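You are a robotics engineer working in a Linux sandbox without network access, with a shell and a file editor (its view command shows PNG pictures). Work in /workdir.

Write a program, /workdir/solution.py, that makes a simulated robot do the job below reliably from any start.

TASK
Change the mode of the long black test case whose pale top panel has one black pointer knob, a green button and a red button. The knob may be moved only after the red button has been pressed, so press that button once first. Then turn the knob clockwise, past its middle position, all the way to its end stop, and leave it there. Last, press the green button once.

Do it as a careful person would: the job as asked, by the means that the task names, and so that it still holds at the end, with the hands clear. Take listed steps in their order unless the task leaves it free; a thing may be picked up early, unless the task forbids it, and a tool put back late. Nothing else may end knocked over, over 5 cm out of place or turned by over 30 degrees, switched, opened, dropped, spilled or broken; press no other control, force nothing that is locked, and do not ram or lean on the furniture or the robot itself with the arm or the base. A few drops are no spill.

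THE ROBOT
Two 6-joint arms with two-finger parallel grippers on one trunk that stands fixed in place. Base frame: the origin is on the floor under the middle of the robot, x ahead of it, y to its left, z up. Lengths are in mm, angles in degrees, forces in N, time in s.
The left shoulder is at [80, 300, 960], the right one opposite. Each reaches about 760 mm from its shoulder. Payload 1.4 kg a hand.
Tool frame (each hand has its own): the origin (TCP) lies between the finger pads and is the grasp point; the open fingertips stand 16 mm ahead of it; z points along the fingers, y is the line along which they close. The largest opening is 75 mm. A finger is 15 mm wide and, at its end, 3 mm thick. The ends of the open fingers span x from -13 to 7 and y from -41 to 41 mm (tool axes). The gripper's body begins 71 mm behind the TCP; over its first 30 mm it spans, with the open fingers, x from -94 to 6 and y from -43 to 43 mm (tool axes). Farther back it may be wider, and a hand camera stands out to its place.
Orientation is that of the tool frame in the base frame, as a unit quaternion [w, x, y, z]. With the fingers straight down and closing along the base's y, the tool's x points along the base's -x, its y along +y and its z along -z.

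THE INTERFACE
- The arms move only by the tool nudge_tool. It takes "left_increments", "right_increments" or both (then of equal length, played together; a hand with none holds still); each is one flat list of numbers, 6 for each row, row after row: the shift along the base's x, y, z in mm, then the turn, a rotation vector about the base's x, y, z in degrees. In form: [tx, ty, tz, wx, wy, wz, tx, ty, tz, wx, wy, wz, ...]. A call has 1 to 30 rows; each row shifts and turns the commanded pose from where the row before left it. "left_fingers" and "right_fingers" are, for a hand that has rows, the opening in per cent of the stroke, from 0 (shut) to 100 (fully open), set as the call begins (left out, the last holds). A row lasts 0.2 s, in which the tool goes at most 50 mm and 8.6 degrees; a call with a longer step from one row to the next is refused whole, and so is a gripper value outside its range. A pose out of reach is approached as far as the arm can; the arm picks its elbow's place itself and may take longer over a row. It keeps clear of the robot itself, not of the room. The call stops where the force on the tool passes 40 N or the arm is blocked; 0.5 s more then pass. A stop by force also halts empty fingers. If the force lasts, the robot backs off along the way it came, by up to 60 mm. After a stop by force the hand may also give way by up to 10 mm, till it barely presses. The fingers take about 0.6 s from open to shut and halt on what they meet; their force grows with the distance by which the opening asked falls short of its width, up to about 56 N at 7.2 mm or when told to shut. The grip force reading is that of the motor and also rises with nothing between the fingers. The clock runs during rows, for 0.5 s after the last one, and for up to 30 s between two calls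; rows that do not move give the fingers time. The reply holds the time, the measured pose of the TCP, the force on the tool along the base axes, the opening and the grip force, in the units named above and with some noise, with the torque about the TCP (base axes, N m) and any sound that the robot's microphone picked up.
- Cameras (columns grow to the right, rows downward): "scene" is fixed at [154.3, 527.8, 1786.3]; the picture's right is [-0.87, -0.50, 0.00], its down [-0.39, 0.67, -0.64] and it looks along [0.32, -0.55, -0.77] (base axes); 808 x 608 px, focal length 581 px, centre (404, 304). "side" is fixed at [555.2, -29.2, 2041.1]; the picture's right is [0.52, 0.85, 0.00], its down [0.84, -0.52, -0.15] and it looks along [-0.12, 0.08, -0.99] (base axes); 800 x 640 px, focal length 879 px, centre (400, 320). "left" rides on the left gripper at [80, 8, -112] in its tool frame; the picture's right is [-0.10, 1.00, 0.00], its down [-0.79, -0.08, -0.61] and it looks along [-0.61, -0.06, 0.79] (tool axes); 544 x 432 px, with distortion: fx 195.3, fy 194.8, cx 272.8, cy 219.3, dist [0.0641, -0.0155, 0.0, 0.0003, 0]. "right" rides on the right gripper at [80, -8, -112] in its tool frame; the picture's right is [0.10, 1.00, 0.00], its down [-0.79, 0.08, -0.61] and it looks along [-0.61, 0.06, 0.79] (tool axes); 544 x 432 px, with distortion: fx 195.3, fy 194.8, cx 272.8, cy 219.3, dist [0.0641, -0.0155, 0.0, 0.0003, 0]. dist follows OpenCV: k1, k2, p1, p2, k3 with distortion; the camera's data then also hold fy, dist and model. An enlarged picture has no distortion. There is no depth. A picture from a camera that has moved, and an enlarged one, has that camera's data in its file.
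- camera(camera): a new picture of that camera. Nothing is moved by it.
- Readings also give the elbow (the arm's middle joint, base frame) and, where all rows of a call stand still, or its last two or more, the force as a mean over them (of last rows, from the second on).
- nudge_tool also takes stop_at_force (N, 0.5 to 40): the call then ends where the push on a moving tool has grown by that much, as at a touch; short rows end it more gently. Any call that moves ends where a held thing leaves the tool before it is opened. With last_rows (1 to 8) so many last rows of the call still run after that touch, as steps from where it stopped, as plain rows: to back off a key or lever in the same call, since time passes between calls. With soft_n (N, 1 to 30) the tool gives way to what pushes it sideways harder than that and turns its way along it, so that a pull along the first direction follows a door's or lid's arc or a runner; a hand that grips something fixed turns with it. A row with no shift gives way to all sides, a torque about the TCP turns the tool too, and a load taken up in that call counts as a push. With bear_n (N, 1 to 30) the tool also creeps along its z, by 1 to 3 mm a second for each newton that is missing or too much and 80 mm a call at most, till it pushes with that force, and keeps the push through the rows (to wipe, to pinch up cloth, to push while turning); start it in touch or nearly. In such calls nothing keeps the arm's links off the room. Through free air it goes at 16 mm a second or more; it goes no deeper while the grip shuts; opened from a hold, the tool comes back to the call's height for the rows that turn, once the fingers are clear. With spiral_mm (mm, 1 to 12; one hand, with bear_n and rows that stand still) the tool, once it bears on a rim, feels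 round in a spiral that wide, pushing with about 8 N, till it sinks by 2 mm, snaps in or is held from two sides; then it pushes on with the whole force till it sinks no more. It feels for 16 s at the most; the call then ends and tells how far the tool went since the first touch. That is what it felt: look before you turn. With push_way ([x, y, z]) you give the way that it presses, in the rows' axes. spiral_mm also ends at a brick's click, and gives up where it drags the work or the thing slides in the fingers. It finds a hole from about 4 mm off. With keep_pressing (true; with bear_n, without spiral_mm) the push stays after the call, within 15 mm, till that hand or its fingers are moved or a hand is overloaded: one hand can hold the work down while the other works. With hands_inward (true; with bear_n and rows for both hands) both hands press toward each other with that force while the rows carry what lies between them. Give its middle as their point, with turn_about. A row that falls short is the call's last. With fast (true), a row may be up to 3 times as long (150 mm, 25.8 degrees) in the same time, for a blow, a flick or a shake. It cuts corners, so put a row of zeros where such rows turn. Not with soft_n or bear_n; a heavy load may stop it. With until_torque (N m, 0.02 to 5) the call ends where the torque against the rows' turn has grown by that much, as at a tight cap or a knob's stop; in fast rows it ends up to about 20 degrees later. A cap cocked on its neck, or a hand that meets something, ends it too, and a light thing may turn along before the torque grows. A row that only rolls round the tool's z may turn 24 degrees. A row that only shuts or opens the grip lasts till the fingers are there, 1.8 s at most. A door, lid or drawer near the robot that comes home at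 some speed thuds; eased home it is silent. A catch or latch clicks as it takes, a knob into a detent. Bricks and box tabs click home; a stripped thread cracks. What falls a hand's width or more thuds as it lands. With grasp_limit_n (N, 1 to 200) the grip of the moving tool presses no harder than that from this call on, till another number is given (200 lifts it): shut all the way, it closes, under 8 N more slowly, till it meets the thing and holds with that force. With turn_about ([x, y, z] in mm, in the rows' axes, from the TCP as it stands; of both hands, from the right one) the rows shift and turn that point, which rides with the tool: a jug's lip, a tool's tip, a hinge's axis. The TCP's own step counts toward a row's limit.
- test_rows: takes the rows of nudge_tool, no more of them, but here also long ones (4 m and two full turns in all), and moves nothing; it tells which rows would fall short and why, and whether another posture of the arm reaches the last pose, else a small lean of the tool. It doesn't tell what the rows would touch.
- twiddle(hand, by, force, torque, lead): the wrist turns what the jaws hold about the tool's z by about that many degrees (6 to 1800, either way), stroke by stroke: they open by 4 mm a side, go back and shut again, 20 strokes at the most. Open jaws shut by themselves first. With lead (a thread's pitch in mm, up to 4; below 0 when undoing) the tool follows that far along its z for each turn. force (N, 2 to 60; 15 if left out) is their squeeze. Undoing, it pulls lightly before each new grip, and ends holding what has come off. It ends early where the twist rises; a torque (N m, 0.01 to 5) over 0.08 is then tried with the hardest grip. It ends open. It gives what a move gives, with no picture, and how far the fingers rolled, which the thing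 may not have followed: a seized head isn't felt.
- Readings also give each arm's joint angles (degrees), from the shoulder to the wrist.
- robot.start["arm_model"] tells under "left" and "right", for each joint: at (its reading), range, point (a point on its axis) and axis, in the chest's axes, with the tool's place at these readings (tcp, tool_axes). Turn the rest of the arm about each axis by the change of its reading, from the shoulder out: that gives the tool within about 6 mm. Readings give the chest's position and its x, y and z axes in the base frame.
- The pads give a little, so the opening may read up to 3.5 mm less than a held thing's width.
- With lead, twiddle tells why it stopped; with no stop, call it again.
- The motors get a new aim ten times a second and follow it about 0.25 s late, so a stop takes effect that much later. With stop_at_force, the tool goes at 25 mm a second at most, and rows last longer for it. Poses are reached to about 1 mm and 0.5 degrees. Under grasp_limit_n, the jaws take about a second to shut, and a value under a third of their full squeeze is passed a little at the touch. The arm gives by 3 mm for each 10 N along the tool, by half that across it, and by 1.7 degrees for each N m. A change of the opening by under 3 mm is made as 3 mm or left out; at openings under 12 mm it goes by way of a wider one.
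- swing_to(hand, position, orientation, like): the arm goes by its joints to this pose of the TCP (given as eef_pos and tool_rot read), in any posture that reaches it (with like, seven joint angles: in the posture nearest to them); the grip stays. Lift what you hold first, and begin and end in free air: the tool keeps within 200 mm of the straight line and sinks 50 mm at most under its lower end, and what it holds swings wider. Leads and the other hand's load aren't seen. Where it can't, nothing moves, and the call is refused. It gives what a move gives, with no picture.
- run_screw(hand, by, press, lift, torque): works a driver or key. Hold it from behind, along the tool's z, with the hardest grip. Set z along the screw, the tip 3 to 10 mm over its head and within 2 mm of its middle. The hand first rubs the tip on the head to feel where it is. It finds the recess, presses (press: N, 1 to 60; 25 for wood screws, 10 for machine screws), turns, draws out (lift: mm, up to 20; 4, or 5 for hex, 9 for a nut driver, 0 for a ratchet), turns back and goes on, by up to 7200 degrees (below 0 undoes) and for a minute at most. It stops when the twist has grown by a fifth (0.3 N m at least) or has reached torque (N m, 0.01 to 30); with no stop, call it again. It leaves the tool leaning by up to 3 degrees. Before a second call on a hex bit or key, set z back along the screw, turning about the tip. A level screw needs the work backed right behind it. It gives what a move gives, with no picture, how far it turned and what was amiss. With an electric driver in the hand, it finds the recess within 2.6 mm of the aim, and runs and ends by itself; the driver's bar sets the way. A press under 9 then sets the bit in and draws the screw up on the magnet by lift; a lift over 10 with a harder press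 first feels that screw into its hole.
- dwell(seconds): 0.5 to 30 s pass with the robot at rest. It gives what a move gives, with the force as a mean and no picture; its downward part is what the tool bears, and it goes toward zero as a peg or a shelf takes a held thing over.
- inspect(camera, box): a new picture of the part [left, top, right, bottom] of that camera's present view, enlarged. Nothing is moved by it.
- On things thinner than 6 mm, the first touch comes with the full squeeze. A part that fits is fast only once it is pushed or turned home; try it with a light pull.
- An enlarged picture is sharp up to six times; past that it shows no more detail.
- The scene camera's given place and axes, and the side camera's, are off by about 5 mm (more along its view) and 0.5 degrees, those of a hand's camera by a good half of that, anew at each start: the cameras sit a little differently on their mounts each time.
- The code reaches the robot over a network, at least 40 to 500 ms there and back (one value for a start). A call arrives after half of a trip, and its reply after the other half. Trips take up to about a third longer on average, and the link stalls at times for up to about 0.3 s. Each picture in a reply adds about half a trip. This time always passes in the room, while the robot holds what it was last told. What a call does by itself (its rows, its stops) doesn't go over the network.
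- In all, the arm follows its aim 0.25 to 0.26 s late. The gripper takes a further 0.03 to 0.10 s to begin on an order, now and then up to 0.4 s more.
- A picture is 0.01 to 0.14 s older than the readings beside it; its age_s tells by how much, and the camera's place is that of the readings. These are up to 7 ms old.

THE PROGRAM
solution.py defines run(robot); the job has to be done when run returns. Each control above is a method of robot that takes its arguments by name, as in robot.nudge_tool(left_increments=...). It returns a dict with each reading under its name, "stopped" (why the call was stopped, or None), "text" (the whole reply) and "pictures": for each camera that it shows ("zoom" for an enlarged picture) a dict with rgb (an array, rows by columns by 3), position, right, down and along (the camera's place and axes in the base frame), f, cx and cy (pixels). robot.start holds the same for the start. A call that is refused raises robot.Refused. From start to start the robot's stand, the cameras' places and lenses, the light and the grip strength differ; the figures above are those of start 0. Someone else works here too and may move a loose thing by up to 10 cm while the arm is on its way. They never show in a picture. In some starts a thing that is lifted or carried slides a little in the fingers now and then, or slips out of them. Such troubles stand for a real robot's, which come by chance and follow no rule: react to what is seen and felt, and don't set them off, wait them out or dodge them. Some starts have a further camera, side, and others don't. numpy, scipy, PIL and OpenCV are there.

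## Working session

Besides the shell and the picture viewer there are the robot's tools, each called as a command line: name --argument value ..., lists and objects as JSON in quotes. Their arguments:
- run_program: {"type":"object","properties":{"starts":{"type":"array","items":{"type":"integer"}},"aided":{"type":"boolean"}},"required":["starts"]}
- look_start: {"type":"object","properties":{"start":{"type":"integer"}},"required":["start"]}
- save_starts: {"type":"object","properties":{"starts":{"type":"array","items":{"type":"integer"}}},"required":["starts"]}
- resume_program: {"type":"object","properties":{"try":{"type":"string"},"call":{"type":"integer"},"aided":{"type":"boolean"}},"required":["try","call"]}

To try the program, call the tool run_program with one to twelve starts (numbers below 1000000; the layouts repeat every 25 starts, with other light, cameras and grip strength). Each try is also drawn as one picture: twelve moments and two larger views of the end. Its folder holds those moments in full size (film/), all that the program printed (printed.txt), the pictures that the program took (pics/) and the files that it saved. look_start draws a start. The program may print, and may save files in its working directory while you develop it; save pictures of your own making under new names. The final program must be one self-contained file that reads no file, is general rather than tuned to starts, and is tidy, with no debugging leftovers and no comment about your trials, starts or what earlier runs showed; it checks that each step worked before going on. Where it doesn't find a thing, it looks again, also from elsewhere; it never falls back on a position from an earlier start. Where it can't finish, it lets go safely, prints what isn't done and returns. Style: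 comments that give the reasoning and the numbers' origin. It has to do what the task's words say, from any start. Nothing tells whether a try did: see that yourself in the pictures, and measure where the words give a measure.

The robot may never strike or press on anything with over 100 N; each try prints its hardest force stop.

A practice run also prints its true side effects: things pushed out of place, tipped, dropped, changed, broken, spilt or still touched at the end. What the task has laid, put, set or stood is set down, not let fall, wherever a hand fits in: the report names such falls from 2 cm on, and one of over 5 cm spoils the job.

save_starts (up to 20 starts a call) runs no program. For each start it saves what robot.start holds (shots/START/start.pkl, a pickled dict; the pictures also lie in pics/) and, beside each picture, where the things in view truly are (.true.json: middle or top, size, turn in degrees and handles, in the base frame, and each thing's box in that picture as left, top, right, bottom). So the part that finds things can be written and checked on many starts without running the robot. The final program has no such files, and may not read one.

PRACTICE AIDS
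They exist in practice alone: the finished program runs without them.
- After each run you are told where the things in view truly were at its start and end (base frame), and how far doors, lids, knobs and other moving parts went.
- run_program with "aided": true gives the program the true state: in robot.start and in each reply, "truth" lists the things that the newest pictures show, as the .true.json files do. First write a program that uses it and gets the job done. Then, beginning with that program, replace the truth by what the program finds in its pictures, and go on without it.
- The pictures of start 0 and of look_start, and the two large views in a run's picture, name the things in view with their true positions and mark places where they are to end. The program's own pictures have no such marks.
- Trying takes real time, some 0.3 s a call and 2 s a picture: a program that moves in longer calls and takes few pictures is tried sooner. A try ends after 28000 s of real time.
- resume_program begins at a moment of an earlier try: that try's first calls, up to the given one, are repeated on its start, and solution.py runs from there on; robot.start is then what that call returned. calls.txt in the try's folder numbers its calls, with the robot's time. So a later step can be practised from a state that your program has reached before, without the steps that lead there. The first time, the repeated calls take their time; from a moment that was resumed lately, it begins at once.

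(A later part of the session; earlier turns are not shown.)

```bash
cd /workdir && ls && cat core.py
```

```text
body.py
chk.py
cont.py
core.py
fit2.py
fit3.py
kdim.py
kdim2.py
kfit.py
kin.py
lg.sh
lg2.sh
lib.py
m1.png
m2.png
meas.py
mont.py
ov.py
pics
pnp.py
reach.py
reach2.py
runs
shots
solution.py
start0
vis.py
import pickle
import cv2
import numpy as np
from scipy import ndimage
from scipy.optimize import least_squares
from scipy.spatial import ConvexHull
from scipy.spatial.transform import Rotation

np.set_printoptions(suppress=True,linewidth=200)
LOG=open('log.txt','a')
def log(*a): print(*a,file=LOG,flush=True)
UP=np.array([0,0,1.])
TIP=np.array([7.,0,16])
def turn(axis,deg): return Rotation.from_euler(axis,deg,degrees=True).as_matrix()
def ori(az,tilt,roll=0): return turn('z',az)@turn('y',-tilt)@np.diag([-1.,1,-1])@turn('z',roll)
def rotvec(R): return np.degrees(Rotation.from_matrix(R).as_rotvec())
def level(az): return np.array([np.cos(np.radians(az)),np.sin(np.radians(az)),0])
def project(pic,P):
    d=np.asarray(P,float)-pic['position']; z=d@pic['along']; x=d@pic['right']/z; y=d@pic['down']/z
    if 'dist' in pic:
        k1,k2=pic['dist'][:2]; r2=x*x+y*y; g=1+k1*r2+k2*r2**2; x,y=x*g,y*g
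    return np.stack([pic['cx']+pic['f']*x,pic['cy']+pic.get('fy',pic['f'])*y],-1)
def ray(pic,uv):
    r=pic['along']+pic['right']*(uv[0]-pic['cx'])/pic['f']+pic['down']*(uv[1]-pic['cy'])/pic['f']; return r/np.linalg.norm(r)
def disk(r): return cv2.getStructuringElement(cv2.MORPH_ELLIPSE,(2*r+1,2*r+1))
def ring(r,z,n=40): a=np.linspace(0,2*np.pi,n,endpoint=False); return np.c_[r*np.cos(a),r*np.sin(a),np.full(n,z)]
def sdist(pic,parts,pts):
    d=[]
    for p in parts:
        e=ConvexHull(project(pic,p)).equations; d.append((pts@e[:,:2].T+e[:,2]).max(1))
    return np.min(d,0)+.5
def outline(m): return max(cv2.findContours(m.astype(np.uint8),cv2.RETR_EXTERNAL,cv2.CHAIN_APPROX_NONE)[0],key=len)[:,0]+.5
def grey(pic): return cv2.GaussianBlur(pic['rgb'].astype(np.float32).mean(2),(0,0),.8)
def dark(pic):
    g=grey(pic); return ndimage.binary_opening(g<.5*np.percentile(g,70),iterations=2)
def colour(pic,c):
    f=cv2.GaussianBlur(pic['rgb'].astype(np.float32),(0,0),.8)
    return (f[...,0]-f[...,1:].max(2) if c=='red' else f[...,1]-f[...,::2].max(2))
def knob_parts(x):
    L,W,H,c,h0=15.2,5.4,23.4,2.2,5
    bar=np.array([(sx*l,sy*w,z) for sx in(-1,1) for sy in(-1,1) for l,w,z in[(L-c,W-c,h0),(L,W-c,h0+c),(L-c,W,h0+c),(L,W-c,H-c),(L-c,W,H-c),(L-c,W-c,H)]])
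    T=Rotation.from_rotvec(np.radians([x[4],x[5],0])).as_matrix()
    return [np.r_[ring(15,0),ring(15,5.1)]@T.T+x[:3],bar@(T@turn('z',x[3])).T+x[:3]]
def finger_mask(pic,P,R,tip,margin=1.5):
    m=np.zeros(pic['rgb'].shape[:2],np.uint8)
    cuts=[(16,1.8),(-13,7),(-30,14),(-45,25)]
    for a,b in zip(cuts,cuts[1:]):
        pts=np.array([(x,s*w,z) for z,w in(a,b) for s in(-1,1) for x in(-4,7)])+tip-TIP
        cv2.fillConvexPoly(m,cv2.convexHull(project(pic,pts@R.T+P).astype(np.int32)),1)
    return cv2.dilate(m,disk(int(margin*pic['f']/147)))>0
def fit_knob(pic,guess,az):
    g=grey(pic); mm=pic['f']/np.linalg.norm(guess-pic['position']); fm=pic['finger']
    m=ndimage.binary_opening((g<.3*np.percentile(g,70))&~fm,disk(int(1.5*mm))); lab,k=ndimage.label(m); c=project(pic,guess+12*UP)
    i=min([i for i in range(1,k+1) if (lab==i).sum()>300*mm*mm],key=lambda i:np.linalg.norm(np.array(ndimage.center_of_mass(lab==i))[::-1]-c))
    m=(lab==i).astype(np.uint8)
    pale=np.median(g[cv2.dilate(m,disk(int(4*mm)))>cv2.dilate(m,disk(int(2*mm)))]); low=np.median(g[m>0])
    raw=(g<(pale+low)/2)&(cv2.dilate(m,disk(int(3*mm)))>0)&~fm
    m=cv2.morphologyEx(raw.astype(np.uint8),cv2.MORPH_OPEN,disk(1))
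    m=cv2.morphologyEx(m,cv2.MORPH_CLOSE,disk(int(1.5*mm))); m=cv2.morphologyEx(m,cv2.MORPH_OPEN,disk(int(1.2*mm)))
    pts=outline(m); h,w=m.shape
    raw&=cv2.dilate(fm.astype(np.uint8),disk(3))==0
    pts=pts[raw[pts[:,1].astype(int),pts[:,0].astype(int)]&(pts.min(1)>2)&(pts[:,0]<w-2)&(pts[:,1]<h-2)][::2]
    x0=pic['position']+ray(pic,pts.mean(0))*np.linalg.norm(guess+12*UP-pic['position'])-12*UP
    best=None
    for a in az:
        f=least_squares(lambda x:np.r_[sdist(pic,knob_parts(x),pts),x[4:]*.5],[*x0,a,0,0],loss='soft_l1')
        if best is None or f.cost<best.cost: best=f
    return best.x,np.median(np.abs(best.fun))/mm
def fit_button(pic,c,guess):
    v=colour(pic,c); lab,k=ndimage.label(v>.45*np.percentile(v,99.7)); u=project(pic,guess); mm=pic['f']/np.linalg.norm(guess-pic['position'])
    ok=[i for i in range(1,k+1) if (lab==i).sum()>100*mm*mm]
    i=min(ok,key=lambda i:np.linalg.norm(np.array(ndimage.center_of_mass(lab==i))[::-1]-u))
    pts=outline(lab==i); pts=pts[~pic['finger'][pts[:,1].astype(int),pts[:,0].astype(int)]]; x=pic['position']+ray(pic,pts.mean(0))*np.linalg.norm(guess-pic['position'])
    for it in range(3):
        a,b=project(pic,[x-3*UP,x]); p=pts[(pts-a)@(b-a)>0]
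        f=least_squares(lambda x:sdist(pic,[np.r_[ring(9,0),ring(10,-1),ring(10,-10)]+x],p),x,loss='soft_l1'); x=f.x
    return x,np.median(np.abs(f.fun))/mm
def apex(pic,P,R,y):
    m=dark(pic); c=project(pic,P+R@[7,y,16]); mm=pic['f']/147
    lab,n=ndimage.label(m); q=project(pic,P+R@[7,y*1.05,0]); ys,xs=np.nonzero(m)
    k=np.argmin(np.hypot(xs-q[0],ys-q[1])); ys,xs=np.nonzero(lab==lab[ys[k],xs[k]])
    keep=np.abs(xs-c[0])<15*mm; ys,xs=ys[keep],xs[keep]
    t=ys<ys.min()+1.2*mm
    return np.array([xs[t].mean()+.5,ys.min()])
class Hand:
    def __init__(s,robot,side):
        s.robot=robot; s.side=side; s.sign=1 if side=='left' else -1; s.read=robot.start; s.tip=TIP.copy(); s.n=0; s.cmd=s.P
    @property
    def P(s): return np.array(s.read[s.side+'_eef_pos'],float)
    @property
    def R(s): w,x,y,z=s.read[s.side+'_tool_rot']; return Rotation.from_quat([x,y,z,w]).as_matrix()
    @property
    def F(s): return np.array(s.read[s.side+'_force'],float)
    @property
    def at(s): return s.P+s.R@s.tip
    def nudge(s,rows,fingers=None,**kw):
        rows=[np.r_[r,0,0,0][:6] for r in rows]
        if fingers is not None: kw[s.side+'_fingers']=fingers
        s.read=l=s.robot.nudge_tool(**{s.side+'_increments':[float(x) for x in np.ravel(rows)]},**kw); h=s.side
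        s.cmd=s.cmd+np.sum(rows,0)[:3]
        log('%.1f'%l['time_s'],h,'d',np.sum(rows,0).round(1),'lag',(s.P-s.cmd).round(1),'F',l[h+'_force'],'T',l[h+'_ft_torque'],(l['stopped'] or '')[:20],[x for x in l['text'].split('\n') if not x.startswith(('left_','right_','chest','time','truth','left joints','right joints','stopped in'))])
        return l
    def go(s,P,R=None,step=35,extra=[],**kw):
        w=np.zeros(3) if R is None else rotvec(R@s.R.T); d=np.array(P,float)-s.P
        n=int(max(1,np.ceil(np.linalg.norm(d)/step),np.ceil(np.linalg.norm(w)/7)))
        return s.nudge([np.r_[d,w]/n]*n+extra,**kw)
    def put(s,X,R=None,**kw):
        r=s.go(X-(s.R if R is None else R)@s.tip,R,**kw); log('     miss',(s.at-X).round(1), '' if R is None else rotvec(s.R@R.T).round(1)); return r
    def shot(s,name,box=None):
        r=s.robot.camera(camera=s.side) if box is None else s.robot.inspect(camera=s.side,box=[int(b) for b in box])
        pic=r['pictures'][s.side if box is None else 'zoom']; s.truth=r.get('truth'); pic['finger']=finger_mask(pic,s.P,s.R,s.tip)
        s.n+=1; name='%s%02d_%s'%(s.side[0],s.n,name)
        cv2.imwrite(name+'.png',pic['rgb'][:,:,::-1])
        pickle.dump(dict(pic=pic,P=s.P,R=s.R,tip=s.tip,truth=s.truth),open(name+'.pkl','wb'))
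        return pic
    def zoom(s,name,X,half):
        c=s.robot.start['pictures'][s.side]; R0=s.R0; 
        pic=dict(c,position=s.P+s.R@R0.T@(np.array(c['position'])-s.P0),**{k:s.R@R0.T@np.array(c[k]) for k in('right','down','along')})
        u=project(pic,X); w=half*pic['f']/((X-pic['position'])@pic['along']); w=max(w,45)
        return s.shot(name,[u[0]-w,u[1]-.8*w,u[0]+w,u[1]+.8*w])
    def calibrate(s):
        w=s.read[s.side+'_grip_width']; pic=s.shot('open',[192,160,352,240]); P,R=s.P,s.R
        a,b=[R.T@ray(pic,apex(pic,P,R,y)) for y in(-w/2-1,w/2+1)]; o=R.T@(pic['position']-P)
        a/=np.hypot(a[0],a[2]); b/=np.hypot(b[0],b[2]); mid=o+(w+5)/np.linalg.norm(a-b)*(a+b)/2
        s.nudge([[0]*6]*4,fingers=0); pic=s.shot('shut',[227,169,317,241]); P,R=s.P,s.R
        r=R.T@ray(pic,apex(pic,P,R,0)); o=R.T@(pic['position']-P); s.tip=o+r*((mid-o)@r); log('tip',mid.round(1),s.tip.round(1))
    def rise(s):
        s.P0,s.R0=s.P,s.R; P=s.P
        s.go([250,P[1],P[2]+10],ori(0,5)); s.go([250,P[1],1080],ori(0,25)); s.go([300,s.sign*260,1270],ori(-s.sign*20,58))
    def bearing(s,X): return np.degrees(np.arctan2(X[1]-s.sign*300,X[0]-60))
def tr(src,key):
    for t in src or []:
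        if key in t['name']: return t
def brief(t): return t and {k:v for k,v in t.items() if k not in('name','box','size','handles','middle','top','pivot','axis','turn')}
```

```bash
cd /workdir && cat body.py && cat vis.py && cat lib.py && cat lg.sh lg2.sh mont.py
```

```text
STILL=[[0,0,0]]
def clicks(r): return sum(l.count('click') for l in r['text'].split('\n') if l.startswith('heard'))
def press(h,name,X):
    az=h.bearing(X)+10; R=ori(az,50,-85); fw=level(az)
    h.put(X-120*fw+100*UP,R)
    h.put(X-35*fw+60*UP,R)
    X,e=fit_button(h.zoom(name,X+10*UP,55),name,X); log(name,X.round(1),e)
    off=R@[5.5,0,0]-1*fw
    for z in(40,27,15):
        h.put(X+off+z*UP,R if z>35 else None,step=10)
        X,e=fit_button(h.zoom(name,X,40),name,X); log(name,X.round(1),e)
    a=X+off+2*UP-h.at; b=-45*(UP+.3*fw)
    r=h.nudge([a/3]*3+[b/6]*6+STILL*2)
    h.zoom(name,X,40); log('PRESS',name,clicks(r),(h.at-X-off).round(1),tr(h.truth,'stop' if name=='red' else 'start')['now'])
    r=h.nudge([-b/3]*3+[15*UP-5*fw]*2); log('LIFT',clicks(r))
    h.put(X-120*fw+90*UP)
    h.go([300,-260,1250],ori(20,55))
def stroke(h,K,ang,tail):
    sg=1 if tail else -1
    az=h.bearing(K)+(18 if tail else -8); R=ori(az,52 if tail else 50,85*sg); fw=level(az)
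    h.go([360,240,1240],ori(-20,55,0))
    h.put(K-130*fw+[0,20,120],R)
    h.put(K+[-40,-25*sg,70],R)
    x,e=fit_knob(h.zoom('k',K+20*UP,60),K,[ang]); log('knob',x.round(1),e); K=x[:3]
    way=level(az+(0 if tail else 8))*np.cos(.35)-UP*np.sin(.35)
    for back in((75,55,38,22,0) if tail else (75,55,38,22,4)):
        C=K-9*level(x[3])-9*level(x[3]+90) if tail else K+10*level(x[3])+6.5*level(x[3]+90)
        h.put(C+13*UP-back*way,R if back>70 else None,step=10)
        if 10<back<60: x,e=fit_knob(h.zoom('k',K+12*UP,45),K,[x[3]]); log('knob',x.round(1),e); K=x[:3]
    n=0
    for i in range(12):
        d=level((40 if n else 78) if tail else -42)+.15*UP
        r=h.nudge([3*d]*2+STILL*2); n+=clicks(r) or n>0
        h.zoom('s',K+12*UP,45); log('   ',(h.at-K).round(1),rotvec(h.R@R.T).round(1),tr(h.truth,'dial')['now'])
        if n>(3 if tail else 0): break
    back=h.P-h.cmd; back[2]=0
    h.nudge([back/2+5*UP]*2+[-8*fw+12*UP]*4)
    x,e=fit_knob(h.zoom('e',K+12*UP,45),K,[x[3]-50]); log('END',x.round(1),e,tr(h.truth,'dial')['now'])
    h.put(K-130*fw+[0,20,120])
    return x[:3],x[3]
def run(robot):
    T=robot.start['truth']; red=np.array(tr(T,'stop')['handles'][0]); green=np.array(tr(T,'start')['handles'][0]); K=np.array(tr(T,'dial')['pivot'])
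    r=Hand(robot,'right'); r.rise(); r.calibrate(); press(r,'red',red)
    h=Hand(robot,'left'); h.rise(); h.calibrate()
    K1,a=stroke(h,K,50,False)
    stroke(h,K,a,True)
    h.go([320,260,1250],ori(-20,55,0))
    press(r,'green',green)
import os; os.chdir('/tmp'); exec(open('/workdir/core.py').read()); os.chdir('/workdir')
import glob,time
def fit_knob2(pic,guess,az,tilt=(0,0),wt=.5):
    g=grey(pic); mm=pic['f']/np.linalg.norm(guess-pic['position']); fm=pic['finger']
    pale=np.percentile(g,70)
    core=ndimage.binary_opening((g<.3*pale)&~fm,disk(int(1.5*mm))); lab,k=ndimage.label(core); c=project(pic,guess+12*UP)
    i=min([i for i in range(1,k+1) if (lab==i).sum()>300*mm*mm],key=lambda i:np.linalg.norm(np.array(ndimage.center_of_mass(lab==i))[::-1]-c))
    m=(lab==i).astype(np.uint8); low=np.median(g[m>0])
    bg=cv2.dilate(g,disk(4))
    raw=((g<(bg+low)/2)|(cv2.erode(m,disk(2))>0))&(cv2.dilate(m,disk(int(3*mm)))>0)&~fm
    m=cv2.morphologyEx(raw.astype(np.uint8),cv2.MORPH_OPEN,disk(2))
    m=cv2.morphologyEx(m,cv2.MORPH_CLOSE,disk(int(1.5*mm))); m=cv2.morphologyEx(m,cv2.MORPH_OPEN,disk(int(1.2*mm)))
    pts=outline(m); h,w=m.shape
    raw&=cv2.dilate(fm.astype(np.uint8),disk(3))==0
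    pts=pts[raw[pts[:,1].astype(int),pts[:,0].astype(int)]&(pts.min(1)>2)&(pts[:,0]<w-2)&(pts[:,1]<h-2)][::3]
    x0=pic['position']+ray(pic,pts.mean(0))*np.linalg.norm(guess+12*UP-pic['position'])-12*UP
    best=None
    for a in az:
        f=least_squares(lambda x:np.r_[sdist(pic,knob_parts(x),pts),(x[4:]-tilt)*wt],[*x0,a,*tilt],loss='soft_l1',x_scale=[1,1,1,3,3,3],diff_step=None,ftol=1e-4)
        if best is None or f.cost<best.cost: best=f
    return best.x,np.mean(np.abs(best.fun))/mm,pts
def overlay(pic,x,pts,S=1.8):
    ce=project(pic,x[:3]+12*UP); o=np.maximum((ce-125).astype(int),0)
    im=(255*(pic['rgb'][o[1]:o[1]+250,o[0]:o[0]+250,::-1]/255.)**.5).astype(np.uint8)
    im=cv2.copyMakeBorder(im,0,250-im.shape[0],0,250-im.shape[1],0); im=cv2.resize(im,None,fx=S,fy=S,interpolation=cv2.INTER_CUBIC)
    for p in knob_parts(x):
        u=project(pic,p); h=ConvexHull(u); cv2.polylines(im,[((u[h.vertices]-o)*S).astype(np.int32)],True,(0,0,255),1)
    for p in pts: cv2.circle(im,tuple(((p-o)*S).astype(int)),1,(0,255,0),-1)
    return im
if __name__=='__main__':
    import sys
    ims=[]
    for d0 in sys.argv[1:]:
      for f in sorted(glob.glob(d0)):
        d=pickle.load(open(f,'rb')); pic=d['pic']; t=tr(d['truth'],'dial'); t0=time.time()
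        x,e,pts=fit_knob2(pic,np.array(t['pivot'])+5*UP,[45,0,-45])
        print(f[5:],(x[:3]-t['pivot']).round(1),'ang err %.1f'%(x[3]-50+t['now']),x[4:].round(1),'e %.2f'%e,t['now'],'%.1fs'%(time.time()-t0))
        ims.append(overlay(pic,x,pts))
    ims=ims[:12]
    while len(ims)%4: ims.append(ims[0]*0)
    cv2.imwrite('m1.png',np.vstack([np.hstack(ims[i:i+4]) for i in range(0,len(ims),4)]))
import numpy as np, pickle, cv2
from scipy.spatial.transform import Rotation as Rot
R0=np.diag([-1.,1,-1])
def ori(az,tilt,roll=0):
    return Rot.from_euler('z',az,degrees=True).as_matrix()@Rot.from_euler('y',-tilt,degrees=True).as_matrix()@R0@Rot.from_euler('z',roll,degrees=True).as_matrix()
class Arm:
    def __init__(s, start, hand):
        m=start['arm_model'][hand]
        s.idx=[i for i,a in enumerate(m['axis']) if np.linalg.norm(a)>.5]
        s.at=np.array(m['at'])[s.idx]; s.rng=np.array(m['range'])[s.idx]
        C=np.array(start['chest axes']).T; c=np.array(start['chest position'])
        s.ax=np.array([C@a/np.linalg.norm(a) for a in np.array(m['axis'])[s.idx]])
        s.pt=np.array([c+C@p for p in np.array(m['point'])[s.idx]])
        s.tcp=c+C@np.array(m['tcp']); s.R=Rot.from_matrix(C@np.array(m['tool_axes']).T).as_matrix()
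    def fk(s,q):
        R=np.eye(3); t=np.zeros(3); A=[];P=[]
        for a,p,d in zip(s.ax,s.pt,np.radians(q-s.at)):
            A.append(R@a);P.append(R@p+t)
            K=np.array([[0,-a[2],a[1]],[a[2],0,-a[0]],[-a[1],a[0],0]])
            r=np.eye(3)+np.sin(d)*K+(1-np.cos(d))*K@K
            t=t+R@(p-r@p); R=R@r
        return R@s.tcp+t,R@s.R,np.array(A),np.array(P)
    def ik(s,p,R,q0,n=60):
        q=np.array(q0,float)
        for i in range(n):
            P,Q,A,O=s.fk(q)
            e=np.r_[p-P,200*Rot.from_matrix(R@Q.T).as_rotvec()]
            if np.linalg.norm(e)<.05: break
            J=np.vstack([np.cross(A,P-O).T,200*A.T])
            dq=np.degrees(np.linalg.solve(J.T@J+30*np.eye(6),J.T@e))
            dq*=min(1,20/np.abs(dq).max())
            q=np.clip(q+dq,s.rng[:,0],s.rng[:,1])
        return q,np.linalg.norm(e)
def quat(q): return Rot.from_quat([q[1],q[2],q[3],q[0]]).as_matrix()
class Bot:
    def __init__(s,robot):
        s.r=robot; s.last=robot.start; s.log=[]
        s.arm={h:Arm(robot.start,h) for h in('left','right')} if 'arm_model' in robot.start else None
    def pose(s,h): return np.array(s.last[h+'_eef_pos']),quat(s.last[h+'_tool_rot'])
    def q(s,h): return np.array(s.last[h+'_joint angles'])[[0,1,3,4,5,6]]
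    def nudge(s,h,rows,fingers=None,**kw):
        a={h+'_increments':[float(x) for x in np.ravel(rows)]}
        if fingers is not None: a[h+'_fingers']=fingers
        s.last=s.r.nudge_tool(**a,**kw); s.show(h); return s.last
    def show(s,h):
        l=s.last
        print(l['time_s'],h,l[h+'_eef_pos'],'F',l[h+'_force'],'T',l[h+'_ft_torque'],'w',l[h+'_grip_width'],'q',l[h+'_joint angles'],l['stopped'],[x for x in l['text'].split('\n') if not x.startswith(('left_','right_','chest','time'))],list(l.get('pictures',{})))
    def go(s,h,p,R=None,step=35,turn=7,**kw):
        P,Q=s.pose(h); R=Q if R is None else R
        d=np.array(p)-P; w=np.degrees(Rot.from_matrix(R@Q.T).as_rotvec())
        n=int(max(1,np.ceil(np.linalg.norm(d)/step),np.ceil(np.linalg.norm(w)/turn)))
        s.nudge(h,[np.r_[d,w]/n]*n,**kw)
        P,Q=s.pose(h); print('   err',np.round(P-p,1),np.round(np.degrees(Rot.from_matrix(R@Q.T).as_rotvec()),1))
    def goq(s,h,q1,**kw):
        a=s.arm[h]; q0=s.q(h); n=int(min(30,max(2,np.ceil(np.abs(q1-q0).sum()/6))))
        ps=[a.fk(q0+(q1-q0)*t) for t in np.linspace(0,1,n+1)]
        s.nudge(h,[np.r_[b[0]-c[0],np.degrees(Rot.from_matrix(b[1]@c[1].T).as_rotvec())] for c,b in zip(ps,ps[1:])],**kw)
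    def shot(s,name,cam,box=None):
        r=s.r.camera(camera=cam) if box is None else s.r.inspect(camera=cam,box=[int(b) for b in box])
        pic=r['pictures'][cam if box is None else 'zoom']
        cv2.imwrite(name+'.png',pic['rgb'][:,:,::-1])
        pickle.dump(dict(pic=pic,read={k:v for k,v in r.items() if k!='pictures'},last={k:v for k,v in s.last.items() if k!='pictures'}),open(name+'.pkl','wb'))
        return pic
def project(pic,P):
    d=np.array(P,float)-pic['position']; z=d@pic['along']; x=d@pic['right']/z; y=d@pic['down']/z
    if 'dist' in pic:
        k1,k2,p1,p2,k3=pic['dist']; r2=x*x+y*y; g=1+k1*r2+k2*r2**2+k3*r2**3
        x,y=x*g+2*p1*x*y+p2*(r2+2*x*x),y*g+p1*(r2+2*y*y)+2*p2*x*y
    return np.stack([pic['cx']+pic['f']*x,pic['cy']+pic.get('fy',pic['f'])*y],-1)
def truth(b,key,src=None):
    for t in (src or b.last).get('truth',[]):
        if key in t['name']: return t
def az_of(h,T): return np.degrees(np.arctan2(T[1]-(300 if h=='left' else -300),T[0]-60))
class Cmd(Bot):
    def __init__(s,robot):
        super().__init__(robot); s.cmd={h:s.pose(h) for h in('left','right')}
    def to(s,h,p,R=None,step=35,turn=7,still=0,**kw):
        P,Q=s.cmd[h]; R=Q if R is None else R
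        d=np.array(p)-P; w=np.degrees(Rot.from_matrix(R@Q.T).as_rotvec())
        n=int(max(1,np.ceil(np.linalg.norm(d)/step),np.ceil(np.linalg.norm(w)/turn)))
        s.nudge(h,[np.r_[d,w]/n]*n+[[0]*6]*still,**kw); s.cmd[h]=(np.array(p,float),R)
        P,Q=s.pose(h); print('   err',np.round(P-p,1),np.round(np.degrees(Rot.from_matrix(Q@R.T).as_rotvec()),1))
# lg.sh run start from-line
tail -n +${3:-1} runs/$1_start$2/log.txt | sed -E 's/(right|left) d \[[^]]*\]//; s/ T \[[^]]*\]//; s/ +/ /g; s/\[\]//; s/(\.[0-9][0-9])[0-9]+/\1/g' | awk '/^[0-9]+\.[0-9] /{printf "\n"} {printf "%s ",$0}' | cut -c1-230; echo
for d in runs/$1_start*; do echo == $d; grep -E '^(PRESS|LIFT|END)|out of reach' $d/log.txt | cut -c1-150; done
import sys,glob,cv2,numpy as np
cols=int(sys.argv[1]); w=int(sys.argv[2]); fs=[f for g in sys.argv[3:] for f in sorted(glob.glob(g))]
ims=[]
for f in fs:
    im=cv2.resize(cv2.imread(f),(w,int(w*.8)),interpolation=cv2.INTER_AREA); cv2.putText(im,f.replace('runs/','').replace('start','s')[:-4],(3,14),0,.45,(0,255,255),1); ims.append(im)
while len(ims)%cols: ims.append(ims[0]*0)
cv2.imwrite('m1.png',np.vstack([np.hstack(ims[i:i+cols]) for i in range(0,len(ims),cols)]))
```

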